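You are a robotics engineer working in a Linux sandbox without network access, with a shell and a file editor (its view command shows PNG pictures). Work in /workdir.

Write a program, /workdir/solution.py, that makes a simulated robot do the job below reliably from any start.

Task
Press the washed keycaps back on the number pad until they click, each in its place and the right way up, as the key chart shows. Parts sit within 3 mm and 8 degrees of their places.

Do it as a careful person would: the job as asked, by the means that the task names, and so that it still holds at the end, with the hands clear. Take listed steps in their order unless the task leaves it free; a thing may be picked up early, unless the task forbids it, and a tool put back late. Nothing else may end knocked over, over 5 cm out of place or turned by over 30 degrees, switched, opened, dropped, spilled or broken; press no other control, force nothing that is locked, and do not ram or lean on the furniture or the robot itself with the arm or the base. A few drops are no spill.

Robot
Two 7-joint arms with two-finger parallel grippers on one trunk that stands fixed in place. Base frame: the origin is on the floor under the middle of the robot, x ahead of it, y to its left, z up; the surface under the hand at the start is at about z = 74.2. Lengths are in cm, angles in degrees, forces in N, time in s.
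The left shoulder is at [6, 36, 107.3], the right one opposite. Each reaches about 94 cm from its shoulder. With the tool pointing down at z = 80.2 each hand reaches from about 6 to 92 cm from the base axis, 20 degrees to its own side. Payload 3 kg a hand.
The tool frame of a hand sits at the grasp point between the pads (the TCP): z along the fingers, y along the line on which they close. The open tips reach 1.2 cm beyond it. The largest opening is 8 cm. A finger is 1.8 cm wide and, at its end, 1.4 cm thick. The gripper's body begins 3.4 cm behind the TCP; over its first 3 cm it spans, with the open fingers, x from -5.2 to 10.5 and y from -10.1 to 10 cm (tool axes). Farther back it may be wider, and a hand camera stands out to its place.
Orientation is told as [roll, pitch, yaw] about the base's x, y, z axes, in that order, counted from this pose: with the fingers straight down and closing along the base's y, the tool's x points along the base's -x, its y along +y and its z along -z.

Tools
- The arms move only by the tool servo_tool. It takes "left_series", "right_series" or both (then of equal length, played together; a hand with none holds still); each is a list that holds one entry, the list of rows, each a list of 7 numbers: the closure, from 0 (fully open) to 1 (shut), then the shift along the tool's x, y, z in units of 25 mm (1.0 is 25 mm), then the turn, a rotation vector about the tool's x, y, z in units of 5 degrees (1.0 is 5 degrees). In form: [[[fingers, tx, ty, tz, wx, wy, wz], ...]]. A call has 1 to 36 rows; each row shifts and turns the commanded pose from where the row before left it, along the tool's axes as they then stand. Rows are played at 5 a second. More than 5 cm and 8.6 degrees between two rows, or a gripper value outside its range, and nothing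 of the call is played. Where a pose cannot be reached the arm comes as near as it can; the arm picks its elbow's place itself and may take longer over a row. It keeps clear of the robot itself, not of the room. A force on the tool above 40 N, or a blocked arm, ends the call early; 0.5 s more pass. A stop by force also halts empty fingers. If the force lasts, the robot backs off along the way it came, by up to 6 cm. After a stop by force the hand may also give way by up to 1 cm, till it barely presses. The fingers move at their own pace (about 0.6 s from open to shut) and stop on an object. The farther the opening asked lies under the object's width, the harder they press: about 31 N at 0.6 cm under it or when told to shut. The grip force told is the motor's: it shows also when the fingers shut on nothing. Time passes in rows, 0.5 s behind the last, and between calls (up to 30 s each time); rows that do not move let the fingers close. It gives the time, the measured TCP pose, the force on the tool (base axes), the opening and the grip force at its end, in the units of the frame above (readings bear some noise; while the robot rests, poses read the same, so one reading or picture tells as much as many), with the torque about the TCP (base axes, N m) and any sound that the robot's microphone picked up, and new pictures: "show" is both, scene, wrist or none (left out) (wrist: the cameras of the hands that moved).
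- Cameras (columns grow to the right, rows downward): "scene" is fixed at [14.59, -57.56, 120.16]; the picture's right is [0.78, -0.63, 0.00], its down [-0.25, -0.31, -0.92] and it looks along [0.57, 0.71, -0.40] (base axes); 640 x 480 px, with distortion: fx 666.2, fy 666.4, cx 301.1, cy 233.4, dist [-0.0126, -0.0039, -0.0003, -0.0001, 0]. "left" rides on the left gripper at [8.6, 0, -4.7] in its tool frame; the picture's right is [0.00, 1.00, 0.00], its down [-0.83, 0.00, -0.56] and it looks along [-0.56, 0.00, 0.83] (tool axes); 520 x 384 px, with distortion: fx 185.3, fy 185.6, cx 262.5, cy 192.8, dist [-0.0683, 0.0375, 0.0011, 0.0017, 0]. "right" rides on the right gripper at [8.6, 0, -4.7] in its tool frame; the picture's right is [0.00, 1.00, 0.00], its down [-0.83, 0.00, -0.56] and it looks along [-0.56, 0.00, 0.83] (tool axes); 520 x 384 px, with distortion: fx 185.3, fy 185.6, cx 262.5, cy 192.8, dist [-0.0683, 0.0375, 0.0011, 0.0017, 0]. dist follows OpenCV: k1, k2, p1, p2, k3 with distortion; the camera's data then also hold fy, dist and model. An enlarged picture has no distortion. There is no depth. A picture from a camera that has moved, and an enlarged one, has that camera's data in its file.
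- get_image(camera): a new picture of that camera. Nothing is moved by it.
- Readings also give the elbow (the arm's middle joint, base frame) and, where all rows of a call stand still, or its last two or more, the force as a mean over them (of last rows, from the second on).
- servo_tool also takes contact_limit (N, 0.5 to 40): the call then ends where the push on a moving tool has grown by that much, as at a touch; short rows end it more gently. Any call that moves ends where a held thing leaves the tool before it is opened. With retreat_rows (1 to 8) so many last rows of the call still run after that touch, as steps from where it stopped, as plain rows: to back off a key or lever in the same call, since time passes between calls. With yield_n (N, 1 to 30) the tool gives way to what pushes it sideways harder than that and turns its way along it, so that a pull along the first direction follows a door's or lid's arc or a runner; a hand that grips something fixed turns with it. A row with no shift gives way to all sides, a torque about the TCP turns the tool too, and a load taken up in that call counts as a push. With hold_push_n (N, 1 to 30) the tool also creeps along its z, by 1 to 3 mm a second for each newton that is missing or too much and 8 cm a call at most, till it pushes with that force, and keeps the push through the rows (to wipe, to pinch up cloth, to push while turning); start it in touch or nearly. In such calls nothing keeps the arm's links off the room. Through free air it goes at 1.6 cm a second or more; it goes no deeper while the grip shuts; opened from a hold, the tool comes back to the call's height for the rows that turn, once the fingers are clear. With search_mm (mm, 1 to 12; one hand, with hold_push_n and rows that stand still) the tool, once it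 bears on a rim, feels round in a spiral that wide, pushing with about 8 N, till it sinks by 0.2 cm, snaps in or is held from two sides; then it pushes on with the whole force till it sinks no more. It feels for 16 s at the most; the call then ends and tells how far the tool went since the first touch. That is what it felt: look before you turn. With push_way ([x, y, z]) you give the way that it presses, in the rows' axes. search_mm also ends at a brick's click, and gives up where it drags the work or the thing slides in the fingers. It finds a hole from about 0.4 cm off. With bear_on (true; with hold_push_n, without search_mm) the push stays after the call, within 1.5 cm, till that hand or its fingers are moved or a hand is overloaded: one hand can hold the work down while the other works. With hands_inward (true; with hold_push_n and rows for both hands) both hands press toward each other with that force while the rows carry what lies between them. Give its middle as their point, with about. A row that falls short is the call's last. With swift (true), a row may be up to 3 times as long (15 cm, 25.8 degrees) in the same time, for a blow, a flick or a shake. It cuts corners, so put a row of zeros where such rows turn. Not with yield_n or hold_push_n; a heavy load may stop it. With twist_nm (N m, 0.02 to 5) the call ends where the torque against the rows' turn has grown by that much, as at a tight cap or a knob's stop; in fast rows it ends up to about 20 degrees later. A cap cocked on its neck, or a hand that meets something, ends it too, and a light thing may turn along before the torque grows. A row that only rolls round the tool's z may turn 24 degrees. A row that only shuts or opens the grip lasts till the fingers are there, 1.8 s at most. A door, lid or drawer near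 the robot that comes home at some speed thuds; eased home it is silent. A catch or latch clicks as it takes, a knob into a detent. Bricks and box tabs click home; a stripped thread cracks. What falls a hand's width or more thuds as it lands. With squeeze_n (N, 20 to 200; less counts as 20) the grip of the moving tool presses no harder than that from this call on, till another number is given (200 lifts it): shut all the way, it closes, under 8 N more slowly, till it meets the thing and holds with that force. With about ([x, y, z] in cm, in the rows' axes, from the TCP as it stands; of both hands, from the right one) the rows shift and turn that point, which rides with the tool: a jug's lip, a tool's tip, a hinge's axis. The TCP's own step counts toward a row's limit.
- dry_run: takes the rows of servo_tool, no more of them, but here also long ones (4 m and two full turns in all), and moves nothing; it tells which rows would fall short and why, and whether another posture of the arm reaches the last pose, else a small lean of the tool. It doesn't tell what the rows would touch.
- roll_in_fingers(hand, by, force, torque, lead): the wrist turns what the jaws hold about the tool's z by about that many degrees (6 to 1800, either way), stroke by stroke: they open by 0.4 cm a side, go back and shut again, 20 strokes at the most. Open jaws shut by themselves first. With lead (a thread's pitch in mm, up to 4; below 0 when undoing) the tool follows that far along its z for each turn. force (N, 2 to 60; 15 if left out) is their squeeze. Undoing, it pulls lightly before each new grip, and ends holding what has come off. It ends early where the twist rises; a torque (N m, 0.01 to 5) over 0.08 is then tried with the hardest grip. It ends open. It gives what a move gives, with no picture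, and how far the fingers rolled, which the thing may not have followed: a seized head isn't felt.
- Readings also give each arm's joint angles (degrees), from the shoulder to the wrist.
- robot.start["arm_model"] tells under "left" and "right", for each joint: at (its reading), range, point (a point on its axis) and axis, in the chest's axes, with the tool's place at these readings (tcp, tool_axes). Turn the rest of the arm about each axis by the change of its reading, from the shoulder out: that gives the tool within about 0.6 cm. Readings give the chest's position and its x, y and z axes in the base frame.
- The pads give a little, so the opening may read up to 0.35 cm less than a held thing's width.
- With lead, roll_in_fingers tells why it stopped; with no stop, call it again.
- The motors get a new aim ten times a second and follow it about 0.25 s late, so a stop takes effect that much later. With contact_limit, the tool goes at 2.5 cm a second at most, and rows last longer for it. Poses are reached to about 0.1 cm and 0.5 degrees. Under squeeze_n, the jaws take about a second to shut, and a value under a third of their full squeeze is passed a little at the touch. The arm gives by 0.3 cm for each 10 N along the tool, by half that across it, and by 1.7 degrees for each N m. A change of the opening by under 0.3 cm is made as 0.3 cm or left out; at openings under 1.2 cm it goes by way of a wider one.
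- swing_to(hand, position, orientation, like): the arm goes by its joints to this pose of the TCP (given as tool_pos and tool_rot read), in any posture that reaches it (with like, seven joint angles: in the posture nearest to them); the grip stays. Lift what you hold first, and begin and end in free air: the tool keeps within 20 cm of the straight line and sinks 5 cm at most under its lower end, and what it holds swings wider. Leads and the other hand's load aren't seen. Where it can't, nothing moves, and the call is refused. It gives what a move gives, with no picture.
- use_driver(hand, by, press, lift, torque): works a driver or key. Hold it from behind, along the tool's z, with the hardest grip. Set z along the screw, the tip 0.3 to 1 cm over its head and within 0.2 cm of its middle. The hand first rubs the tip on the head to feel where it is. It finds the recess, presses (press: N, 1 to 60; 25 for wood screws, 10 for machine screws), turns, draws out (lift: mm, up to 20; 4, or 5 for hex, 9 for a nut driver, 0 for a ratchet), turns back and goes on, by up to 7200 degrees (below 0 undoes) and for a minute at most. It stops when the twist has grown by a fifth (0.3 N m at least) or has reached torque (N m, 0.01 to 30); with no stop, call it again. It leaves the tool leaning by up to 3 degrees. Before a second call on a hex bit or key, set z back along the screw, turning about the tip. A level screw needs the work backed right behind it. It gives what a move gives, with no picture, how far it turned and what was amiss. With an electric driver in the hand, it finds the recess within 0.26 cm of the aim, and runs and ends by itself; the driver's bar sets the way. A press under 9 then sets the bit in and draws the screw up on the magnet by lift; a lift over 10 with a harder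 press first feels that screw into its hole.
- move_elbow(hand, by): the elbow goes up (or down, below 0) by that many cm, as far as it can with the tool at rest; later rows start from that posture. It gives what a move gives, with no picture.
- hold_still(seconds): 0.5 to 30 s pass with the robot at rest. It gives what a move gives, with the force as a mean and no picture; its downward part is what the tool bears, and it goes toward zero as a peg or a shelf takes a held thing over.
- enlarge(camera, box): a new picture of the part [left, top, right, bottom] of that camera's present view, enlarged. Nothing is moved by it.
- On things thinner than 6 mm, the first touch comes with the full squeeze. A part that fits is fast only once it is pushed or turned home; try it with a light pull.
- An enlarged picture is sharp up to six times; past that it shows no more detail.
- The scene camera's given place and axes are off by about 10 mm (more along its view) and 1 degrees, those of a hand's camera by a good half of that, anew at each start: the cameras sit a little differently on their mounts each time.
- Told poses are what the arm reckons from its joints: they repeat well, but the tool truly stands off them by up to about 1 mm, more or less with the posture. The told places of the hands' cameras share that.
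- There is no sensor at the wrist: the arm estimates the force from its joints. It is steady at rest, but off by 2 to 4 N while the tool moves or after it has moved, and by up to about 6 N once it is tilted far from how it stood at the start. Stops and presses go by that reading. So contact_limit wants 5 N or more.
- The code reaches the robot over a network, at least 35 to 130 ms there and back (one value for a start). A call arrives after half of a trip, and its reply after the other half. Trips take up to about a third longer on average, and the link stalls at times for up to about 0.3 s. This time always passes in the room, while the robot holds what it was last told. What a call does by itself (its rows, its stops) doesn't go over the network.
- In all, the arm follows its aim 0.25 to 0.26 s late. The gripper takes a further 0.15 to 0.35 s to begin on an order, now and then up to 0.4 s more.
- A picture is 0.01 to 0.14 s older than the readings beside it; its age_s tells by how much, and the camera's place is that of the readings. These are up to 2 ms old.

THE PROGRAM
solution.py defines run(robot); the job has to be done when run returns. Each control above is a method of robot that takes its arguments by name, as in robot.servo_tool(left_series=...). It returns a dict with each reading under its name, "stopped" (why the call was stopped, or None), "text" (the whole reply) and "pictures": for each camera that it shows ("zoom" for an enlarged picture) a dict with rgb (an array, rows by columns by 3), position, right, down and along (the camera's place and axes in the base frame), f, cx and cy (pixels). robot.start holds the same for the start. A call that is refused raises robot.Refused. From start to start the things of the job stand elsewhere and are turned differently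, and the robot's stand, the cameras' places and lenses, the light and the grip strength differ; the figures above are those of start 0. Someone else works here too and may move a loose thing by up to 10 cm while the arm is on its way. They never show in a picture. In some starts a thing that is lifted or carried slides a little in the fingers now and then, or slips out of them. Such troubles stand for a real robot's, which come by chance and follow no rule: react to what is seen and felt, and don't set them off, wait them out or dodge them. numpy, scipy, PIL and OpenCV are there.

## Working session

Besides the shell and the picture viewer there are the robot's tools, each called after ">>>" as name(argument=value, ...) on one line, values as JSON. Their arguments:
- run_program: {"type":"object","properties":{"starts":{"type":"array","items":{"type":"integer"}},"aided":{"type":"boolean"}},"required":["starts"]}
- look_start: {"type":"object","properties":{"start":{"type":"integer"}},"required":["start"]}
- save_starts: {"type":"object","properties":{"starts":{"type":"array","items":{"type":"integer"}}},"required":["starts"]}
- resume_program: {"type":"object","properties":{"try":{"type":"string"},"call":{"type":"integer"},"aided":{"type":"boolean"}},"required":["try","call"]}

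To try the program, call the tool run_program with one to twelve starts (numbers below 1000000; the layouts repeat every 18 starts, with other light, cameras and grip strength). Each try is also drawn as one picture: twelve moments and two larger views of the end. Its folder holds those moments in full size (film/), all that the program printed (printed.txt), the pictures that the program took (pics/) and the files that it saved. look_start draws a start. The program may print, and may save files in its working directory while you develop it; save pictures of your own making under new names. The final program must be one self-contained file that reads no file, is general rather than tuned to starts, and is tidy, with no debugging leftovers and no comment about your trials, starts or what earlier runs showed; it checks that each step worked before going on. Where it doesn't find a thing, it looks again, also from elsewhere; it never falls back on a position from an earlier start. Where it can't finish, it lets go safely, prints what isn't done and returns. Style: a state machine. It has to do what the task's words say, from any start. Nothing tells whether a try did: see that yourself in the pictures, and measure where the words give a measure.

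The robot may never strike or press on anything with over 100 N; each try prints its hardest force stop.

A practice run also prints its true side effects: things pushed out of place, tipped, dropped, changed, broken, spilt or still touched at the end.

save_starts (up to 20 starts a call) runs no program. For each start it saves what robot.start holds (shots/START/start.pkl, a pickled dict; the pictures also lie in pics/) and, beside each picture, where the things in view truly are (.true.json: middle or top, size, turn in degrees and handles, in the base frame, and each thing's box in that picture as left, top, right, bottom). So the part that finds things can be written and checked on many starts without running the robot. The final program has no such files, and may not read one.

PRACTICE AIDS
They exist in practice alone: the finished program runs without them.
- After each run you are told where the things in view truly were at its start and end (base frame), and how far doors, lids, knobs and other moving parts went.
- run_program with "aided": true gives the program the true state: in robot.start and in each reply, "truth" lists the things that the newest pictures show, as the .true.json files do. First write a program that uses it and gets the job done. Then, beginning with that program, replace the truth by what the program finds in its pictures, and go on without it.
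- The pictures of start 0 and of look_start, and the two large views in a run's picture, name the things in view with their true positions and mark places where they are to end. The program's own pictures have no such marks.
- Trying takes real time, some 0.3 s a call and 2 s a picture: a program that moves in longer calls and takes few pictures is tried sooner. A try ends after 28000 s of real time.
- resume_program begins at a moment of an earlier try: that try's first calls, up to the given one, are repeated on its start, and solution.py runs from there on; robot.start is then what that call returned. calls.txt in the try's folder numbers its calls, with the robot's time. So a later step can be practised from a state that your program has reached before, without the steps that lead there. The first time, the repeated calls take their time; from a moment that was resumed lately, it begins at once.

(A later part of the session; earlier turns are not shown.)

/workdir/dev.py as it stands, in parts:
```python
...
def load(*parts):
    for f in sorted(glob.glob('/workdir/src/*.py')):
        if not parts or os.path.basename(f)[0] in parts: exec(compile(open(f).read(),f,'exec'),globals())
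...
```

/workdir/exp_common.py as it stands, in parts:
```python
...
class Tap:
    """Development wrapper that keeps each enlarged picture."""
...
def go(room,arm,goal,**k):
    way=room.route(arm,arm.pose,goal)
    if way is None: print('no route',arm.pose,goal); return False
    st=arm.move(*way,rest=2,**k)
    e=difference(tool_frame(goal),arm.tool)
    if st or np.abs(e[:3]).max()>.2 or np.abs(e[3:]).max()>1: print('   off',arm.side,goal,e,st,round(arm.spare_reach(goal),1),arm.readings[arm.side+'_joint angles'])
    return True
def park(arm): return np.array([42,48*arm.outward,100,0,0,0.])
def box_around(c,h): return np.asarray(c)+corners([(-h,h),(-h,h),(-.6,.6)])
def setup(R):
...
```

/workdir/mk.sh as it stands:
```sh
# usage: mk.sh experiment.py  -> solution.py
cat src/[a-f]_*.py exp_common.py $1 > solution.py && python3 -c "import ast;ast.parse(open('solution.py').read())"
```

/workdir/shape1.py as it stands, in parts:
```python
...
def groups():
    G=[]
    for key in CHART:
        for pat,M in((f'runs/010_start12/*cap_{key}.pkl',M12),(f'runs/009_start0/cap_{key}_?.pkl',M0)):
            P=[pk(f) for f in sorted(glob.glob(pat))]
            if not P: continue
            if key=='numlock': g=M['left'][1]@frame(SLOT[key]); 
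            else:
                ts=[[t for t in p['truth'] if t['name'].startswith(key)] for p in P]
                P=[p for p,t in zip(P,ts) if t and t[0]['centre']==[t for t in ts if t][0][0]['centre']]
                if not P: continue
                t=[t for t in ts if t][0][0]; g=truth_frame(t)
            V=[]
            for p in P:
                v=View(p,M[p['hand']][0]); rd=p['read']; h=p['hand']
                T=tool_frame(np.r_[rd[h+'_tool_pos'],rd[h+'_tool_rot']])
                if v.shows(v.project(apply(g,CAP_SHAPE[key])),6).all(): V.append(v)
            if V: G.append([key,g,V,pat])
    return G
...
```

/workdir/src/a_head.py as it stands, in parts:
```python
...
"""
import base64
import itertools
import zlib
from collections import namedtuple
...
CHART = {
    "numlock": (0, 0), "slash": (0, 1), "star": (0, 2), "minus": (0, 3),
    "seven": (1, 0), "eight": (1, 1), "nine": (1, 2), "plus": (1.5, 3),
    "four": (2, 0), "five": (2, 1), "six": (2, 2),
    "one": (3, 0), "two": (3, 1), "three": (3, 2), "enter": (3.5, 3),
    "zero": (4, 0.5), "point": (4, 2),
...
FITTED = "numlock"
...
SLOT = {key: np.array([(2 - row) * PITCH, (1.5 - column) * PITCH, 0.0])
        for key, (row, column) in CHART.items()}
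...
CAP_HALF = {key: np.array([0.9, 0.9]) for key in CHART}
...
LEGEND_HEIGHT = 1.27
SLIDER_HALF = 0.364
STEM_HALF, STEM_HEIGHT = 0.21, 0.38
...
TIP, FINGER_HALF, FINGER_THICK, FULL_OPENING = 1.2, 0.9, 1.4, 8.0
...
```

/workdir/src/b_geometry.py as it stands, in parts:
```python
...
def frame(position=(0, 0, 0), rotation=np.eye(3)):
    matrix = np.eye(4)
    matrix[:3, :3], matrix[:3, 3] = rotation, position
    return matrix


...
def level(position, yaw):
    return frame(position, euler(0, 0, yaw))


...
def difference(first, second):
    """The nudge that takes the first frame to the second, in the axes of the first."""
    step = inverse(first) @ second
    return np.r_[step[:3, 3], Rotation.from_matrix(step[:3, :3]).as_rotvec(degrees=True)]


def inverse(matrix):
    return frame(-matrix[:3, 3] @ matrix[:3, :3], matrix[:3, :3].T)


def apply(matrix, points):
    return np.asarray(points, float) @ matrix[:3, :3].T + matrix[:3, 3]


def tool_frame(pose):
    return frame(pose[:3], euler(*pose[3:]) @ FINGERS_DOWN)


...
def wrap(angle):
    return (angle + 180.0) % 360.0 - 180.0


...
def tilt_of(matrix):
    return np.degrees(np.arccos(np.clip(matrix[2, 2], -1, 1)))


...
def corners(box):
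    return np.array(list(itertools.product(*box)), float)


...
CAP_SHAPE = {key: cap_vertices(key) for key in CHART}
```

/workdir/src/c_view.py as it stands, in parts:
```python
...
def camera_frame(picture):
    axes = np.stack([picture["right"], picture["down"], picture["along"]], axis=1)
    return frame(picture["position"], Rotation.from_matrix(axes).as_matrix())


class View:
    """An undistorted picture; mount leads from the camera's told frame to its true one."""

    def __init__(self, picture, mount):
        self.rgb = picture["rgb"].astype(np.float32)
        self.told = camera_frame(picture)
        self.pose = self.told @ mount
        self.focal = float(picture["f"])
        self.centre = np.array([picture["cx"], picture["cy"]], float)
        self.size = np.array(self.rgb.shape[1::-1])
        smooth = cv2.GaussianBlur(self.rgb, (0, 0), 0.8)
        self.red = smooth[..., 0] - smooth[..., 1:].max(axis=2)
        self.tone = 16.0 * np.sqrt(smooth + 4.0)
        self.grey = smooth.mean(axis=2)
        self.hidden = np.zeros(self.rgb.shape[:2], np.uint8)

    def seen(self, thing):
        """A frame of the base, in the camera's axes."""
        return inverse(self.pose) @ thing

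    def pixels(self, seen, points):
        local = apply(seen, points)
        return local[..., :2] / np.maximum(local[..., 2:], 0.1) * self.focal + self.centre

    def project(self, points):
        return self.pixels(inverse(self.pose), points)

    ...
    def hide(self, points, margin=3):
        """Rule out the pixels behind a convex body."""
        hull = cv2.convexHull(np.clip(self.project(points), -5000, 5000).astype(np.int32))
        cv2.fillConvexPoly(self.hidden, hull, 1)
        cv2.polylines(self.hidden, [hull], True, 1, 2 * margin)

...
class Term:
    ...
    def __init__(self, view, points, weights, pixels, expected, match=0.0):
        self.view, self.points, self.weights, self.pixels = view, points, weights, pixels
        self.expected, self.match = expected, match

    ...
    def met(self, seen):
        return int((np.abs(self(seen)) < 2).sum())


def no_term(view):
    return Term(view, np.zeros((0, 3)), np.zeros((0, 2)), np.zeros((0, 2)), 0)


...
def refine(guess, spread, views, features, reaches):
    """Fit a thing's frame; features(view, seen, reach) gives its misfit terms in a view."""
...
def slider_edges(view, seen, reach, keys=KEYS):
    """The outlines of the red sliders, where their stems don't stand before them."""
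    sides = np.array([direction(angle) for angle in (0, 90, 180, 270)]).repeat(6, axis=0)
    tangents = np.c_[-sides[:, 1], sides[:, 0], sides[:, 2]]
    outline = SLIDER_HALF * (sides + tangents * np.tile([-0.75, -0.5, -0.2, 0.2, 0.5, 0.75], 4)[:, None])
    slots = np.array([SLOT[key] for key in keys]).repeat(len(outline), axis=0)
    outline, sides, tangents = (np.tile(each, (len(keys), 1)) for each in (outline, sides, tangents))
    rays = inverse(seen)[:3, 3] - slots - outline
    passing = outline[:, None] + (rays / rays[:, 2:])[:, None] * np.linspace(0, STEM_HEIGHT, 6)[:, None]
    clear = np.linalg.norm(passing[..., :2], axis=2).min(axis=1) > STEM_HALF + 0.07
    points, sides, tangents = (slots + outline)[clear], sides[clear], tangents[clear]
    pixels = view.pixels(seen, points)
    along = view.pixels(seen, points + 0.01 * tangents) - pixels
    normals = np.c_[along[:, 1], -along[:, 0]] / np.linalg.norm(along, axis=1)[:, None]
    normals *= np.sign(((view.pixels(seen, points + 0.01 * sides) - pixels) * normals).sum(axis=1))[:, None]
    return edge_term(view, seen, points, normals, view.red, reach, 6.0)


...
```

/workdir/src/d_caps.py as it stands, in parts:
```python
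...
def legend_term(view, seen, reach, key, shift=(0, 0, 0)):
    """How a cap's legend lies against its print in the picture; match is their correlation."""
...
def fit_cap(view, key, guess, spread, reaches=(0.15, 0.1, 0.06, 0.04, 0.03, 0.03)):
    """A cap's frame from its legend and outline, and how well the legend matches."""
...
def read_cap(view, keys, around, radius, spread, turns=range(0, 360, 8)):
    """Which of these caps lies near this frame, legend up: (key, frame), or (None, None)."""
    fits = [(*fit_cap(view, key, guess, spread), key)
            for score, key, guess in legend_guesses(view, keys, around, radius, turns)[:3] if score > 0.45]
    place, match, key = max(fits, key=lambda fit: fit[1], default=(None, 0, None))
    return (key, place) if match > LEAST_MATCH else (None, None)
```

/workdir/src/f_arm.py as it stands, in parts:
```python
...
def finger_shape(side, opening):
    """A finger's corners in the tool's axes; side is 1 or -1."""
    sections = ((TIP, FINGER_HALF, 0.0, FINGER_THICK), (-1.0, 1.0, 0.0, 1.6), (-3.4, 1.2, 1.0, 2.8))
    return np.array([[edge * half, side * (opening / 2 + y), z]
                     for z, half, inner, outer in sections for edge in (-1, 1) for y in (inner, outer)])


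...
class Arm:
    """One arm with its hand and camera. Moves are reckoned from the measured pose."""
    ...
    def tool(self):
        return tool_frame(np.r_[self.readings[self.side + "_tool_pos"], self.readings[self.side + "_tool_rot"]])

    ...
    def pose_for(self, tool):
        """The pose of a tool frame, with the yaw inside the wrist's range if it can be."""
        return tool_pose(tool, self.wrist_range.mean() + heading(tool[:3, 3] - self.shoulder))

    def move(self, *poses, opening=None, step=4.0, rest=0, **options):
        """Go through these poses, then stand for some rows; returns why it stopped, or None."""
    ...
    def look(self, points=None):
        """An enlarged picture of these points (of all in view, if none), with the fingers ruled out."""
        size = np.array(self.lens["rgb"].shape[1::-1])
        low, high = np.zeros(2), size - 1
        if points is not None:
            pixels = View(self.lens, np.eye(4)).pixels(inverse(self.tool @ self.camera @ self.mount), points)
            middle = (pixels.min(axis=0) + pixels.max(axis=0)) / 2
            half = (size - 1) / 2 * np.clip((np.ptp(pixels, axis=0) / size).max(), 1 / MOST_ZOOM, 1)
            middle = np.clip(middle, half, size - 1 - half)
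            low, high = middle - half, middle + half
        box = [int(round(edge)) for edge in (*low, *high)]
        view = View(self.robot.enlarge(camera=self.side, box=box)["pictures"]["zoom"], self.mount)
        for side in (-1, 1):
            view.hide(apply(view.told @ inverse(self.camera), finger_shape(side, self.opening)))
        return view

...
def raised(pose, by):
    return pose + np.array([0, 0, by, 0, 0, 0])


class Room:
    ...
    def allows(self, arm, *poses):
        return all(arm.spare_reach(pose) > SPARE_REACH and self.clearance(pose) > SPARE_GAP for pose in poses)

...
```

```bash
cd /workdir && cat >> src/d_caps.py <<'E'


def fit_pad(view, guess, spread, seated, empty, reaches=(0.1, 0.06, 0.04, 0.03)):
    """The pad's frame from the legends of the seated caps and the bare sliders, and the points met."""
    low_view = copy.copy(view)
    low_view.hidden = view.hidden.copy()
    for key in set(CHART) - set(empty):
        low_view.hide(apply(guess, CAP_SHAPE[key] + SLOT[key]))

    def features(view, seen, reach):
        legends = [legend_term(view, seen, reach, key, SLOT[key] + [0, 0, SEAT]) for key in seated]
        return [slider_edges(low_view, seen, reach, empty), *(term for term in legends if term.match > 0.6)]

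    pad = refine(guess, spread, [view], features, reaches)
    return pad, sum(term.met(view.seen(pad)) for term in features(view, view.seen(pad), 0.03))


def grip_frame(turn, pitch, height=GRIP_HEIGHT):
    """The tool in a cap's axes, with the fingers' lowest corner this high over the rim."""
    lean = np.radians(pitch)
    return tool_frame([0, 0, height + TIP * np.cos(lean) + FINGER_HALF * abs(np.sin(lean)), 0, pitch, turn])
E
python3 - <<'E'
s=open('/workdir/src/a_head.py').read()
s=s.replace("import base64\n","import base64\nimport copy\n")
s=s.replace("SLIDER_HALF = 0.364","SEAT = -0.07  # a seated cap's rim\nGRIP_HEIGHT = 0.28\nSLIDER_HALF = 0.364")
open('/workdir/src/a_head.py','w').write(s)
s=open('/workdir/src/c_view.py').read()
s=s.replace('''    """The outlines of the red sliders, where their stems don't stand before them."""
''','''    """The outlines of the red sliders, where their stems don't stand before them."""
    if not keys:
        return no_term(view)
''')
open('/workdir/src/c_view.py','w').write(s)
s=open('/workdir/src/f_arm.py').read()
s=s.replace('''        view = View(self.robot.enlarge(camera=self.side, box=box)["pictures"]["zoom"], self.mount)
        for side in (-1, 1):
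            view.hide(apply(view.told @ inverse(self.camera), finger_shape(side, self.opening)))
''','''        picture = self.robot.enlarge(camera=self.side, box=box)["pictures"]["zoom"]
        view = View(picture, self.tool @ self.camera, self.mount)
        for side in (-1, 1):
            view.hide(apply(self.tool, finger_shape(side, self.opening)))
''')
s=s.replace('''            pixels = View(self.lens, np.eye(4)).pixels(inverse(self.tool @ self.camera @ self.mount), points)
''','''            pixels = View(self.lens, self.tool @ self.camera, self.mount).project(points)
''')
open('/workdir/src/f_arm.py','w').write(s)
s=open('/workdir/src/c_view.py').read()
s=s.replace("def __init__(self, picture, mount):","def __init__(self, picture, told, mount):").replace("self.told = camera_frame(picture)","self.told = told")
open('/workdir/src/c_view.py','w').write(s)
import glob,re
for f in ['shape1.py','lay1.py','cal1.py']:
    s=open('/workdir/'+f).read(); s=s.replace('View(p,M','View(p,camera_frame(p),M'); open('/workdir/'+f,'w').write(s)
E
cat > e2.py <<'E'
def settle(a,goal,tol=.025,n=5):
    for i in range(n):
        e=goal-a.pose
        if np.abs(e[:3]).max()<tol and np.abs(e[3:]).max()<.35: break
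        a.move(goal,rest=1,step=1)
    return i
def pick(R,room,a,key,cap,turn,pitch=0,height=GRIP_HEIGHT,look=True):
    G=grip_frame(turn,pitch,height); po=a.pose_for(cap@G); w=2*CAP_HALF[key][1 if turn%180==0 else 0]
    if not room.allows(a,po): print('not allowed',key,po); return None
    if look:
        go(room,a,raised(po,4.8),opening=w+.7); R.tag='pre_'+key; R.extra={'mount':a.mount,'camera':a.camera}
        v=a.look(box_around(cap[:3,3]+[0,0,.6],2.3)); k,cap=read_cap(v,[key],cap,1,[.3,.3,.3,3,3,5],range(-16,17,8))
        if k is None: print('not seen',key); return None
    po=a.pose_for(cap@G)
    a.move(raised(po,1.5),rest=0,opening=w+.7); st=a.move(po,step=.7,rest=1,contact_limit=8); settle(a,po,.05,2)
    a.move(opening=0,rest=4); T0=a.tool; pred=inverse(T0)@cap; op=a.opening
    st2=a.move(raised(a.pose,3),step=1,rest=2)
    R.tag='held_'+key; R.extra={'mount':a.mount,'camera':a.camera,'pred':pred}
    v=a.look(apply(a.tool@pred,CAP_SHAPE[key]*1.25)); p,m=fit_cap(v,key,a.tool@pred,[.2,.2,.2,2,2,2]); held=inverse(a.tool)@p
    print(f'pick {key} open {op} st {st} {st2} match {m:.2f} held-pred',difference(inverse(G),held).round(3)[:3],(inverse(held)[:3,3]*0+held[:3,3]-pred[:3,3]).round(3),difference(inverse(G),held)[3:].round(2))
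    return held if m>.85 else None
def place(R,room,a,key,held,slot,height,off,seated=(FITTED,)):
    empty=[k for k in CHART if k not in seated]
    tgt=lambda pad,h: a.pose_for(pad@frame(SLOT[slot]+[*off,h])@inverse(held))
    go(room,a,tgt(a.pad,3)); R.tag='hover_'+key; R.extra={'mount':a.mount,'camera':a.camera,'held':held,'pad':a.pad}
    box=lambda pad: apply(pad,np.clip(SLOT[slot]+corners([(-4,4),(-4,4),(0,1.2)]),[-4.7,-3.8,0],[4.7,3.8,2]))
    v=a.look(box(a.pad)); v.hide(apply(a.tool@held,CAP_SHAPE[key])); pad,n=fit_pad(v,a.pad,[.1,.1,.1,.1,.1,.2],seated,empty); d0=difference(a.pad,pad)
    a.move(tgt(pad,height),step=1,rest=1); it=settle(a,tgt(pad,height),.015,5)
    R.tag='low_'+key; R.extra['pad']=pad; v=a.look(box(pad)); p,m=fit_cap(v,key,a.tool@held,[.02,.02,.02,.3,.3,.3],(.04,.03,.03))
    v.hide(apply(a.tool@held,CAP_SHAPE[key])); pad2,n2=fit_pad(v,pad,[.03,.03,.03,.02,.02,.05],seated,empty,(.05,.04,.03))
    rel=lambda pd,c: difference(pd@frame(SLOT[slot]),c)
    print(f'  hover {n} {d0} it {it} low {n2} {difference(pad,pad2)[:3]} heldlow {difference(a.tool@held,p)[:3]}')
    e1,e2=rel(pad,a.tool@held),rel(pad2,a.tool@held)
    a.move(opening=2*CAP_HALF[key][1]+.7,rest=4); a.move(raised(a.pose,4),step=1,rest=2)
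    R.tag='after_'+key; seat=pad2@frame(SLOT[slot]); v=a.look(box_around(seat[:3,3]+[0,0,.6],2.6))
    k,c=read_cap(v,[key],seat,1.5,[.5,.5,.5,15,15,10],range(-24,25,8))
    print(f'  DROP h {height} off {off} told {e1[:3]} seen {e2} ->',None if c is None else rel(pad2,c).round(2))
    return c
def run(robot):
    R=Tap(robot); room,A=setup(R); a=A[0]
    trials=[(h,o) for o in((0,0),(.04,0),(-.04,0),(0,.04),(0,-.04),(.07,0),(-.07,0),(0,.07),(0,-.07),(.1,0),(0,.1),(-.1,0),(0,-.1)) for h in(.5,.95)]
    for key in('star','slash','eight','two','five','minus','four'):
        t=R.truth[key]; cap=level(np.array(t['centre'])-[0,0,.6],t['yaw']-90); turn=min((0,90,180,270),key=lambda q:abs(wrap(t['yaw']-90+q)))
        slot={'star':'five','slash':'one','eight':'three','two':'nine','five':'point','minus':'seven','four':'star'}[key]; look=True
        while trials:
            held=pick(R,room,a,key,cap,turn,look=look)
            if held is None: a.move(opening=4,rest=3); break
            if look:
                q=level([0,0,0],-turn)
            h,o=trials.pop(0)
            global SLOTQ
            cap=place_q(R,room,a,key,held,slot,h,o,turn); look=False
            if cap is None or tilt_of(cap)>25: break
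    go(room,a,park(a))
def place_q(R,room,a,key,held,slot,height,off,turn):
    # the cap is turned by a multiple of 90 degrees so that the hand stays at yaw 0
    Q=level([0,0,0],-turn); seated=(FITTED,); empty=[k for k in CHART if k not in seated]
    tgt=lambda pad,h: a.pose_for(pad@frame(SLOT[slot]+[*off,h])@Q@inverse(held))
    go(room,a,tgt(a.pad,3)); R.tag='hover_'+key; R.extra={'mount':a.mount,'camera':a.camera,'held':held,'pad':a.pad,'slot':slot}
    box=lambda pad: apply(pad,np.clip(SLOT[slot]+corners([(-4,4),(-4,4),(0,1.2)]),[-4.7,-3.8,0],[4.7,3.8,2]))
    v=a.look(box(a.pad)); v.hide(apply(a.tool@held,CAP_SHAPE[key])); pad,n=fit_pad(v,a.pad,[.1,.1,.1,.1,.1,.2],seated,empty); d0=difference(a.pad,pad)
    a.move(tgt(pad,height),step=1,rest=1); log=[(a.pose-tgt(pad,height))[:3].round(2).tolist()]
    for it in range(5):
        e=a.pose-tgt(pad,height)
        if np.abs(e[:2]).max()<.016 and abs(e[2])<.05: break
        a.move(tgt(pad,height),rest=1); log.append((a.pose-tgt(pad,height))[:3].round(2).tolist())
    R.tag='low_'+key; R.extra['pad']=pad; v=a.look(box(pad)); p,m=fit_cap(v,key,a.tool@held,[.02,.02,.02,.3,.3,.3],(.04,.03,.03))
    v.hide(apply(a.tool@held,CAP_SHAPE[key])); pad2,n2=fit_pad(v,pad,[.03,.03,.03,.02,.02,.05],seated,empty,(.05,.04,.03))
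    rel=lambda pd,c: difference(pd@frame(SLOT[slot]),c@inverse(Q))
    print(f'  hover {n} {d0} low {n2} {difference(pad,pad2)[:3]} heldlow {difference(a.tool@held,p)[:3]}'); print('  ',log)
    e1,e2=rel(pad,a.tool@held),rel(pad2,a.tool@held)
    a.move(opening=2.5,rest=4); a.move(raised(a.pose,4),step=1,rest=2)
    R.tag='after_'+key; seat=pad2@frame(SLOT[slot])@Q; v=a.look(box_around(seat[:3,3]+[0,0,.6],2.6))
    k,c=read_cap(v,[key],seat,1.5,[.5,.5,.5,15,15,10],range(-24,25,8))
    print(f'  DROP h {height} off {off} told {e1[:3]} seen {e2.round(2)} ->',None if c is None else rel(pad2,c).round(2))
    return c
E
sh mk.sh e2.py
```

```text
(no output)
```

>>> run_program(starts=[12], aided=true)

```text
start 12: the program ran to its end; ended at 551 s after 516 calls; force stops 0; side effects: none; picture: runs/011_start12/film.png
truly, at the start (base frame, cm): slash keycap middle [66.6, 16.8, 74.8], turned 138.0 degrees; star keycap middle [63.2, 12.2, 74.8], turned 98.0 degrees; minus keycap middle [50.4, 7.2, 74.6], turned -114.0 degrees; seven keycap middle [56.7, -0.6, 74.8], turned 129.0 degrees; eight keycap middle [64.9, 23.2, 74.8], turned -78.0 degrees; nine keycap middle [58.9, -26.6, 74.8], turned 82.0 degrees; plus keycap middle [54.2, 17.9, 74.8], turned 93.0 degrees; four keycap middle [62.9, 37.4, 74.8], turned 117.0 degrees; five keycap middle [47.7, 24.5, 74.6], turned -145.0 degrees; six keycap middle [70.5, -27.6, 74.8], turned 102.0 degrees; one keycap middle [74.1, -8.8, 74.8], turned 72.0 degrees; two keycap middle [59.4, 23.2, 74.8], turned -113.0 degrees; three keycap middle [48.9, -11.8, 74.6], turned 79.0 degrees; enter keycap middle [72.6, -18.6, 74.8], turned -158.0 degrees; zero keycap middle [62.9, -17.0, 74.8], turned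 141.0 degrees; point keycap middle [60.2, -8.9, 74.8], turned 172.0 degrees
truly, at the end (base frame, cm): slash keycap middle [65.9, 5.9, 76.8], turned 178.0 degrees; star keycap middle [67.8, 4.0, 76.9], turned 89.0 degrees; minus keycap middle [50.4, 7.2, 74.6], turned -114.0 degrees; seven keycap middle [56.7, -0.6, 74.8], turned 129.0 degrees; eight keycap middle [66.7, 2.1, 76.8], turned -90.0 degrees; nine keycap middle [58.9, -26.6, 74.8], turned 82.0 degrees; plus keycap middle [54.2, 17.9, 74.8], turned 93.0 degrees; four keycap middle [62.9, 37.4, 74.8], turned 117.0 degrees; five keycap middle [64.0, 2.1, 76.9], turned 178.0 degrees; six keycap middle [70.5, -27.6, 74.8], turned 102.0 degrees; one keycap middle [74.1, -8.8, 74.8], turned 72.0 degrees; two keycap middle [70.5, 2.1, 76.8], turned -90.0 degrees; three keycap middle [48.9, -11.8, 74.6], turned 79.0 degrees; enter keycap middle [72.6, -18.6, 74.8], turned -158.0 degrees; zero keycap middle [62.9, -17.0, 74.8], turned 141.0 degrees; point keycap middle [60.2, -8.9, 74.8], turned 172.0 degrees
  hover 92 [-0.045  0.065  0.063 -0.059  0.065  0.15 ] low 51 [-0.031  0.01   0.012] heldlow [0.001 0.006 0.002]
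   [[0.07, -0.0, -0.0], [-0.06, 0.02, 0.01], [0.02, -0.03, 0.01], [-0.02, 0.02, -0.0], [0.0, 0.04, 0.01], [0.04, -0.02, 0.01]]
  DROP h 0.95 off (0, 0.1) told [0.037 0.077 0.959] seen [ 0.07  0.06  0.95 -0.1   0.22  0.02] -> [ 0.04 -0.03  0.06 -0.15 -0.04  1.02]
pick five open 1.76 st None None match 0.99 held-pred [0.031 0.064 0.008] [ 0.049  0.046 -0.042] [-0.28 -0.1  -0.02]
  hover 92 [-0.032  0.05   0.053 -0.018  0.051  0.007] low 15 [-0.013  0.007 -0.01 ] heldlow [ 0.    -0.012 -0.006]
   [[-0.06, -0.05, 0.09], [0.03, 0.04, -0.02], [0.03, 0.04, -0.01], [-0.04, -0.02, -0.01], [-0.04, -0.02, -0.01], [0.02, 0.02, -0.02]]
  DROP h 0.5 off (-0.1, 0) told [-0.09   0.021  0.485] seen [-0.08  0.01  0.49  0.12  0.27 -0.31] -> [ 0.   -0.01  0.1  -0.23 -0.37  0.57]
pick five open 1.76 st None None match 0.99 held-pred [0.03  0.048 0.02 ] [ 0.04   0.007 -0.016] [ 0.19  0.06 -0.25]
  hover 92 [-0.044  0.058  0.038  0.044  0.063 -0.031] low 34 [ 0.017  0.018 -0.004] heldlow [-0.002 -0.019 -0.017]
   [[-0.05, 0.03, -0.05], [0.01, -0.01, 0.07], [0.01, -0.02, -0.05], [0.02, -0.01, -0.05]]
  DROP h 0.95 off (-0.1, 0) told [-0.088 -0.009  0.901] seen [-0.1  -0.03  0.91 -0.    0.12  0.1 ] -> [ 0.04 -0.02  0.1  -0.34 -0.26 -0.21]
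pick five open 1.76 st None None match 0.99 held-pred [ 0.027  0.031 -0.003] [ 0.056  0.053 -0.017] [-0.35  0.17 -0.82]
  hover 93 [-0.021  0.102  0.048 -0.031  0.066 -0.038] low 17 [-0.013  0.005  0.003] heldlow [-0.001 -0.014 -0.007]
   [[-0.05, -0.04, -0.03], [-0.0, 0.02, 0.09], [-0.01, 0.03, -0.01], [0.07, -0.06, -0.02], [-0.01, 0.03, -0.02], [-0.03, 0.01, -0.01]]
  DROP h 0.5 off (0, -0.1) told [-0.036 -0.09   0.487] seen [-0.02 -0.1   0.48 -0.14  0.09  0.04] -> [ 0.01 -0.08  0.1  -0.3  -0.11  0.07]
pick five open 1.76 st None None match 0.99 held-pred [ 0.023  0.009 -0.015] [ 0.055  0.052 -0.01 ] [ 0.06  0.47 -0.11]
  hover 92 [-0.039  0.073  0.044  0.004  0.07  -0.104] low 48 [-0.001  0.013 -0.011] heldlow [-0.002 -0.017 -0.016]
   [[0.03, 0.01, -0.05], [0.02, 0.0, 0.05], [0.03, 0.0, 0.06], [-0.04, 0.03, -0.05], [-0.05, 0.01, -0.05], [0.02, -0.04, 0.04]]
  DROP h 0.95 off (0, -0.1) told [ 0.014 -0.14   0.989] seen [ 0.02 -0.15  1.   -0.17  0.19 -0.19] -> [ 0.   -0.03  0.09 -0.48 -0.11 -2.55]
   off left [ 42.  48. 100.   0.   0.   0.] [ 0.3  -0.07  0.06 -0.1  -0.1  -0.  ] None 39.8 [61.0, -80.3, -68.3, 148.8, -66.6, 92.6, 32.1]
```

```bash
cd /workdir; grep -v '^   \[\[' runs/011_start12/printed.txt | cut -c1-170; grep '^   \[\[' runs/011_start12/printed.txt | head -12
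```

```text
0.10364416241645813 [69.5   3.5  76.22]
16 [68.688  3.048 76.636] -0.13486930464973584
chart [87.738 -1.702 74.2  ] -13.000000000000002 0.7969999354378671
   off left [ 68.38    3.079  85.181   0.      0.    -13.55 ] [-0.047  0.146  0.221  0.001  0.4   -0.15 ] None 10.1 [22.9, 43.1, 5.9, 88.3, -5.2, 49.3, 17.2]
16 16 16 16 16 16 16 16 left [-0.108  0.034 -1.062  0.239 -0.608  0.192] [67.876  2.96  76.267] -0.20872518581427882 0.9971740008074284
chart [86.076 -1.89  74.2  ] -13.999999999999998 0.7910321578567472
16 16 16 16 16 16 12 right [ 0.043 -0.897 -0.451 -0.27  -0.135 -0.212] [67.886  3.056 76.258] -0.038468277703446525 1.0
chart [86.086 -1.794 74.2  ] -13.000000000000002 0.8047595610014823
pick star open 1.76 st None None match 0.98 held-pred [0.024 0.042 0.065] [ 0.019  0.026 -0.073] [ 2.26 -0.1  -0.03]
  hover 234 [ 0.025  0.044  0.085 -0.111  0.112 -0.041] low 146 [ 0.002  0.009 -0.01 ] heldlow [-0.009  0.     0.002]
  DROP h 0.5 off (0, 0) told [-0.005  0.121  0.445] seen [-0.01  0.11  0.46 -0.23  0.28  0.03] -> [-0.03 -0.    0.13 -0.18 -0.12 -1.42]
pick star open 1.76 st None None match 0.98 held-pred [ 0.008  0.019 -0.014] [0.022 0.025 0.029] [-1.01 -0.17 -0.05]
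  hover 236 [ 0.04   0.042  0.075 -0.135  0.14  -0.076] low 160 [-0.032  0.004  0.   ] heldlow [ 0.001  0.    -0.005]
  DROP h 0.95 off (0, 0) told [-0.013  0.011  0.996] seen [ 0.02  0.01  1.    0.23  0.38 -0.08] -> [-0.01 -0.01  0.11 -0.14 -0.04 -0.72]
pick star open 1.76 st None None match 0.99 held-pred [-0.029  0.03   0.058] [ 0.029  0.03  -0.018] [ 0.59 -0.29 -0.2 ]
  hover 234 [ 0.034  0.049  0.06  -0.149  0.125 -0.088] low 142 [0.007 0.009 0.034] heldlow [-0.002  0.    -0.002]
  DROP h 0.5 off (0.04, 0) told [ 0.043 -0.01   0.504] seen [ 0.04 -0.02  0.47  0.03  0.47  0.12] -> [-0.05 -0.03  0.11 -0.21 -0.07 -1.14]
pick star open 1.76 st None None match 0.98 held-pred [-0.041  0.025 -0.027] [0.011 0.047 0.021] [-0.3   0.08 -0.13]
  hover 234 [ 0.033  0.04   0.073 -0.085  0.078 -0.13 ] low 161 [-0.021  0.016  0.002] heldlow [ 0.002 -0.001 -0.004]
  DROP h 0.95 off (0.04, 0) told [ 0.057 -0.048  0.945] seen [ 0.08 -0.06  0.94  0.19  0.2   0.05] -> [-0.05  0.    0.08 -0.16 -0.05  0.55]
pick star open 1.76 st None None match 0.99 held-pred [-0.034  0.026  0.113] [ 0.02   0.018 -0.059] [-0.09 -0.06 -0.04]
  hover 233 [ 0.038  0.073  0.096 -0.125  0.089 -0.044] low 153 [-0.007 -0.009 -0.006] heldlow [-0.001  0.002 -0.003]
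  DROP h 0.5 off (-0.04, 0) told [ 0.025 -0.03   0.482] seen [ 0.03 -0.02  0.49  0.04  0.35  0.09] -> None
pick slash open 1.76 st None None match 0.96 held-pred [ 0.035  0.093 -0.041] [ 0.021 -0.053 -0.047] [-0.98 -0.48 -0.  ]
  hover 182 [ 0.006  0.042  0.075 -0.17   0.06  -0.062] low 136 [0.026 0.025 0.02 ] heldlow [0.    0.01  0.007]
  DROP h 0.95 off (-0.04, 0) told [-0.046 -0.008  1.025] seen [-0.07 -0.03  1.01 -0.14 -0.24  0.2 ] -> [-0.03 -0.02  0.1  -0.2  -0.31 -0.25]
pick slash open 1.76 st None None match 0.98 held-pred [ 0.027  0.021 -0.023] [-0.002  0.011  0.018] [-0.91  0.03 -0.2 ]
  hover 188 [ 0.027  0.04   0.073 -0.145  0.068 -0.12 ] low 123 [0.007 0.004 0.008] heldlow [0.002 0.    0.002]
  DROP h 0.5 off (0, 0.04) told [ 0.053 -0.022  0.512] seen [ 0.05 -0.02  0.5  -0.29 -0.18 -0.11] -> [-0.05  0.    0.1  -0.41 -0.3  -0.17]
pick slash open 1.76 st None None match 0.98 held-pred [0.028 0.009 0.001] [-0.016  0.049 -0.007] [-0.81  0.05  0.13]
  hover 186 [ 0.029  0.051  0.074 -0.198  0.021 -0.121] low 133 [ 0.004 -0.002 -0.012] heldlow [ 0.004 -0.001  0.002]
  DROP h 0.95 off (0, 0.04) told [-0.04   0.031  0.93 ] seen [-0.04  0.03  0.94  0.35  0.07  0.07] -> [-0.04 -0.01  0.13 -0.24 -0.16  0.19]
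pick slash open 1.76 st None None match 0.98 held-pred [ 0.032 -0.045 -0.004] [-0.01   0.01  -0.001] [-0.78 -0.59 -0.1 ]
  hover 186 [ 0.025  0.041  0.084 -0.18  -0.009 -0.055] low 122 [ 0.017  0.003 -0.012] heldlow [ 0.004 -0.    -0.002]
  DROP h 0.5 off (0, -0.04) told [0.017 0.023 0.505] seen [ 0.    0.02  0.52 -0.03 -0.08  0.23] -> [-0.05  0.    0.13 -0.32 -0.24 -1.69]
pick slash open 1.76 st None stopped in row 3 (left hand): the held thing left the tool; the commanded pose is now the measured one match 0.00 held-pred [ 0.041 -0.019 -0
pick eight open 1.76 st None None match 0.99 held-pred [ 0.021 -0.025  0.061] [ 0.031  0.075 -0.086] [ 0.52 -0.24 -0.6 ]
  hover 152 [ 0.051  0.078  0.067 -0.065  0.078  0.027] low 109 [-0.056 -0.003  0.01 ] heldlow [0.013 0.002 0.005]
  DROP h 0.95 off (0, -0.04) told [-0.028  0.017  0.993] seen [ 0.03  0.02  0.98 -0.25 -0.43 -0.  ] -> [-0.04 -0.01  0.09 -0.33 -0.01 -0.06]
pick eight open 1.76 st None None match 0.99 held-pred [-0.007 -0.026  0.021] [ 0.008  0.048 -0.022] [-0.27  0.1  -0.13]
  hover 155 [-0.009  0.065  0.062 -0.182  0.088  0.006] low 97 [-0.008  0.019  0.017] heldlow [-0.006 -0.002 -0.008]
  DROP h 0.5 off (0.07, 0) told [0.092 0.036 0.516] seen [0.1  0.02 0.5  0.06 0.02 0.2 ] -> [ 0.01 -0.02  0.06 -0.15 -0.13  0.41]
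pick eight open 1.73 st None None match 0.99 held-pred [-0.054 -0.016 -0.005] [ 0.033  0.044 -0.036] [ 1.3   0.22 -0.27]
  hover 159 [ 0.038  0.084  0.03  -0.138  0.122 -0.094] low 104 [-0.033 -0.006  0.028] heldlow [-0.011 -0.002 -0.013]
  DROP h 0.95 off (0.07, 0) told [0.044 0.024 0.873] seen [ 0.08  0.03  0.84  0.03 -0.24 -0.15] -> [ 0.    0.    0.11 -0.2  -0.08 -0.94]
pick eight open 1.76 st None None match 0.99 held-pred [ 0.067 -0.023 -0.008] [0.043 0.007 0.016] [ 0.35 -0.21 -0.25]
  hover 160 [ 0.     0.08   0.056 -0.171  0.128 -0.166] low 94 [0.005 0.017 0.003] heldlow [-0.007 -0.    -0.005]
  DROP h 0.5 off (-0.07, 0) told [-0.111  0.001  0.482] seen [-0.12 -0.02  0.48  0.22 -0.01  0.12] -> [-0.04 -0.03  0.11 -0.21 -0.13  1.11]
pick eight open 1.76 st None None match 0.99 held-pred [-0.025 -0.016 -0.009] [0.015 0.045 0.002] [ 1.3   0.25 -0.2 ]
  hover 156 [-0.01   0.081  0.042 -0.061  0.117 -0.247] low 103 [-0.009  0.025  0.015] heldlow [-0.015 -0.001 -0.015]
  DROP h 0.95 off (-0.07, 0) told [-0.083 -0.038  0.967] seen [-0.07 -0.06  0.95 -0.04  0.15  0.07] -> [-0.01 -0.02  0.1  -0.32 -0.15 -1.39]
pick eight open 1.76 st None None match 0.99 held-pred [ 0.042 -0.039 -0.052] [ 0.004 -0.008  0.006] [-1.47 -0.04 -0.32]
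  hover 161 [ 0.023  0.1    0.066 -0.073  0.087 -0.165] low 93 [-0.062 -0.009 -0.001] heldlow [-0.002  0.001 -0.001]
  DROP h 0.5 off (0, 0.07) told [-0.068  0.088  0.491] seen [-0.01  0.1   0.49  0.05  0.15 -0.04] -> [ 0.01 -0.02  0.07 -0.26 -0.19 -0.21]
pick eight open 1.76 st None None match 0.99 held-pred [ 0.034 -0.028 -0.024] [ 0.055 -0.031 -0.028] [-0.54 -0.34 -0.14]
  hover 160 [-0.     0.053  0.051 -0.054  0.158 -0.065] low 98 [-0.012  0.01   0.014] heldlow [-0.009 -0.004 -0.007]
  DROP h 0.95 off (0, 0.07) told [-0.073  0.067  0.901] seen [-0.06  0.06  0.89  0.2   0.18 -0.05] -> [-0.03 -0.04  0.07 -0.25 -0.1  -0.1 ]
pick eight open 1.76 st None None match 0.99 held-pred [-0.001 -0.031  0.03 ] [ 0.028 -0.001 -0.035] [-0.84  0.03 -0.14]
  hover 157 [-0.011  0.059  0.042 -0.103  0.157  0.027] low 88 [ 0.007 -0.01   0.022] heldlow [-0.004 -0.001 -0.008]
  DROP h 0.5 off (0, -0.07) told [-0.015 -0.042  0.523] seen [-0.02 -0.03  0.5   0.14  0.11 -0.05] -> [-0.02 -0.01  0.07 -0.24 -0.22 -0.26]
pick eight open 1.76 st None None match 0.99 held-pred [ 0.04  -0.023  0.094] [ 0.055  0.007 -0.062] [ 0.26 -0.1  -0.08]
  hover 157 [-0.001  0.058  0.055 -0.12   0.088  0.03 ] low 105 [-0.008  0.002  0.   ] heldlow [-0.019 -0.004 -0.015]
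  DROP h 0.95 off (0, -0.07) told [-0.001 -0.138  1.006] seen [ 0.01 -0.14  1.01 -0.04  0.11  0.21] -> [-0.01 -0.    0.1  -0.25 -0.17  2.93]
pick eight open 1.76 st None None match 0.99 held-pred [ 0.073 -0.031 -0.008] [ 0.026 -0.005 -0.016] [-0.17  0.25 -0.06]
  hover 154 [ 0.008  0.031  0.069 -0.107  0.024  0.076] low 100 [-0.016  0.036 -0.001] heldlow [-0.003  0.004 -0.005]
  DROP h 0.5 off (0.1, 0) told [ 0.077 -0.07   0.524] seen [ 0.09 -0.11  0.53  0.37  0.23  0.09] -> [-0.02 -0.04  0.06 -0.28 -0.1   0.09]
pick eight open 1.76 st None None match 0.99 held-pred [ 0.009 -0.017  0.012] [ 0.039  0.058 -0.026] [ 1.04  0.03 -0.27]
  hover 161 [-0.023  0.06   0.066 -0.107  0.102 -0.01 ] low 107 [0.019 0.001 0.01 ] heldlow [-0.013 -0.004 -0.012]
  DROP h 0.95 off (0.1, 0) told [0.152 0.045 0.965] seen [ 0.13  0.04  0.96 -0.03 -0.03 -0.06] -> None
pick two open 1.76 st None None match 0.98 held-pred [ 0.023 -0.022  0.086] [ 0.038  0.045 -0.084] [ 1.06 -0.3  -0.14]
  hover 605 [-0.012  0.07   0.057 -0.225  0.119 -0.13 ] low 112 [-0.006 -0.012  0.02 ] heldlow [-0.001 -0.001 -0.007]
  DROP h 0.5 off (0, 0.1) told [0.124 0.124 0.662] seen [ 0.13  0.14  0.64 -0.44 -0.32 -0.11] -> None
pick five open 1.76 st None None match 0.99 held-pred [0.041 0.073 0.082] [ 0.026  0.005 -0.082] [-1.32 -1.75 -0.41]
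  hover 92 [-0.045  0.065  0.063 -0.059  0.065  0.15 ] low 51 [-0.031  0.01   0.012] heldlow [0.001 0.006 0.002]
  DROP h 0.95 off (0, 0.1) told [0.037 0.077 0.959] seen [ 0.07  0.06  0.95 -0.1   0.22  0.02] -> [ 0.04 -0.03  0.06 -0.15 -0.04  1.02]
pick five open 1.76 st None None match 0.99 held-pred [0.031 0.064 0.008] [ 0.049  0.046 -0.042] [-0.28 -0.1  -0.02]
  hover 92 [-0.032  0.05   0.053 -0.018  0.051  0.007] low 15 [-0.013  0.007 -0.01 ] heldlow [ 0.    -0.012 -0.006]
  DROP h 0.5 off (-0.1, 0) told [-0.09   0.021  0.485] seen [-0.08  0.01  0.49  0.12  0.27 -0.31] -> [ 0.   -0.01  0.1  -0.23 -0.37  0.57]
pick five open 1.76 st None None match 0.99 held-pred [0.03  0.048 0.02 ] [ 0.04   0.007 -0.016] [ 0.19  0.06 -0.25]
  hover 92 [-0.044  0.058  0.038  0.044  0.063 -0.031] low 34 [ 0.017  0.018 -0.004] heldlow [-0.002 -0.019 -0.017]
  DROP h 0.95 off (-0.1, 0) told [-0.088 -0.009  0.901] seen [-0.1  -0.03  0.91 -0.    0.12  0.1 ] -> [ 0.04 -0.02  0.1  -0.34 -0.26 -0.21]
pick five open 1.76 st None None match 0.99 held-pred [ 0.027  0.031 -0.003] [ 0.056  0.053 -0.017] [-0.35  0.17 -0.82]
  hover 93 [-0.021  0.102  0.048 -0.031  0.066 -0.038] low 17 [-0.013  0.005  0.003] heldlow [-0.001 -0.014 -0.007]
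  DROP h 0.5 off (0, -0.1) told [-0.036 -0.09   0.487] seen [-0.02 -0.1   0.48 -0.14  0.09  0.04] -> [ 0.01 -0.08  0.1  -0.3  -0.11  0.07]
pick five open 1.76 st None None match 0.99 held-pred [ 0.023  0.009 -0.015] [ 0.055  0.052 -0.01 ] [ 0.06  0.47 -0.11]
  hover 92 [-0.039  0.073  0.044  0.004  0.07  -0.104] low 48 [-0.001  0.013 -0.011] heldlow [-0.002 -0.017 -0.016]
  DROP h 0.95 off (0, -0.1) told [ 0.014 -0.14   0.989] seen [ 0.02 -0.15  1.   -0.17  0.19 -0.19] -> [ 0.   -0.03  0.09 -0.48 -0.11 -2.55]
   off left [ 42.  48. 100.   0.   0.   0.] [ 0.3  -0.07  0.06 -0.1  -0.1  -0.  ] None 39.8 [61.0, -80.3, -68.3, 148.8, -66.6, 92.6, 32.1]
   [[-0.01, -0.07, -0.05], [0.05, 0.02, 0.07], [-0.08, 0.02, -0.02], [0.0, -0.05, -0.04], [0.02, -0.03, 0.06], [0.0, 0.13, -0.05]]
   [[-0.06, -0.02, -0.12], [-0.0, 0.01, 0.05]]
   [[0.01, -0.01, 0.07], [0.01, -0.01, 0.0]]
   [[-0.02, 0.01, -0.04], [0.02, 0.01, 0.04], [0.02, 0.01, 0.04], [0.01, -0.04, 0.01], [-0.06, 0.03, -0.01], [0.02, -0.05, -0.01]]
   [[0.08, 0.02, -0.01], [0.0, -0.07, -0.05], [0.0, 0.05, 0.03], [-0.06, -0.04, -0.07], [-0.03, 0.03, 0.07], [0.07, -0.03, -0.02]]
   [[0.01, 0.03, 0.05], [0.03, 0.04, -0.06], [-0.01, -0.05, 0.07], [0.03, 0.04, 0.05], [-0.05, -0.02, -0.06], [-0.01, -0.0, 0.08]]
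   [[-0.02, -0.02, -0.02], [0.01, 0.05, 0.0], [0.05, -0.02, 0.01], [-0.03, 0.02, -0.01], [-0.03, 0.02, -0.02], [0.05, -0.05, 0.01]]
   [[-0.01, -0.04, -0.01], [-0.01, 0.06, -0.0], [0.05, 0.02, 0.02], [-0.05, -0.06, 0.01], [0.02, 0.07, -0.03], [-0.04, -0.02, -0.02]]
   [[-0.05, 0.04, 0.01], [0.03, 0.0, 0.03], [0.06, 0.03, 0.01], [-0.13, -0.04, -0.01], [0.07, -0.02, 0.01], [0.02, 0.06, 0.0]]
   [[0.04, 0.01, -0.02], [0.03, 0.0, 0.0], [-0.07, -0.01, 0.04], [0.05, 0.02, 0.03], [-0.02, -0.08, -0.09], [-0.04, 0.06, 0.04]]
   [[0.07, -0.01, -0.01], [0.03, -0.02, -0.0], [0.02, -0.02, -0.0], [-0.06, -0.01, 0.05], [0.03, 0.03, 0.02], [0.02, 0.03, 0.02]]
   [[-0.07, 0.02, -0.04], [-0.02, -0.08, 0.06], [-0.02, 0.07, -0.04], [0.07, 0.02, 0.05], [-0.02, -0.09, 0.06], [-0.03, 0.02, -0.08]]
```

```bash
cd /workdir && sed -i 's/np.array(\[42,48\*arm.outward,100,0,0,0.\])/np.array([56,48*arm.outward,98,0,0,0.])/' exp_common.py && cat > e3.py <<'E'
def run(robot):
    a=Arm(robot,'left'); b=Arm(robot,'right'); b.move(park(b)); goal=np.array([68,4,84,0,0,0.]); rng=np.random.default_rng(0)
    def raw(d,n=1,rest=1):
        d=a.tool[:3,:3].T@np.asarray(d,float)/2.5/n
        a.readings=robot.servo_tool(left_series=[[[0,*d.tolist(),0,0,0]]*n+[[0]*7]*rest]); return (a.pose-goal)[:3]
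    def rawseq(ds,rest=1):
        rows=[[0,*(a.tool[:3,:3].T@np.asarray(d,float)/2.5).tolist(),0,0,0] for d in ds]
        a.readings=robot.servo_tool(left_series=[rows+[[0]*7]*rest]); return (a.pose-goal)[:3]
    def show(t,L): L=np.array(L); print(t,'rms',np.sqrt((L**2).mean(0)),'sd',L.std(0),[tuple(int(round(100*x)) for x in e) for e in L])
    a.move(goal,rest=0); L=[(a.pose-goal)[:3]]
    for i in range(5): L.append(raw([0,0,0],1,1))
    show('still',L)
    for t in range(2):
        rawseq([[0,0,1],[0,0,-1]],0); L=[(a.pose-goal)[:3]]
        for i in range(3): a.readings=robot.hold_still(seconds=1); L.append((a.pose-goal)[:3])
        show('hold',L)
    show('reroll fast',[rawseq([[0,0,1],[0,0,1],[0,0,-1],[0,0,-1]]) for i in range(12)])
    show('reroll slow',[rawseq([[0,0,1]]+[[0,0,-.1]]*10) for i in range(12)])
    show('reroll tiny',[rawseq([[0,0,.1],[0,0,-.1]]) for i in range(12)])
    show('reroll spiral',[rawseq(np.diff([[0,0,0]]+[[r*np.cos(k*1.57),r*np.sin(k*1.57),r*np.cos(k*2.4)] for k,r in enumerate(np.linspace(.2,0,16))],axis=0)) for i in range(10)])
    for gain in(.3,.5,.75):
        for t in range(3):
            e=rawseq([[0,0,1],[0,0,-1]]+[rng.normal(0,.04,3)]); L=[e]
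            for i in range(7): e=raw(-gain*e); L.append(e)
            show(f'gain {gain}',L)
E
sh mk.sh e3.py
```

```text
(no output)
```

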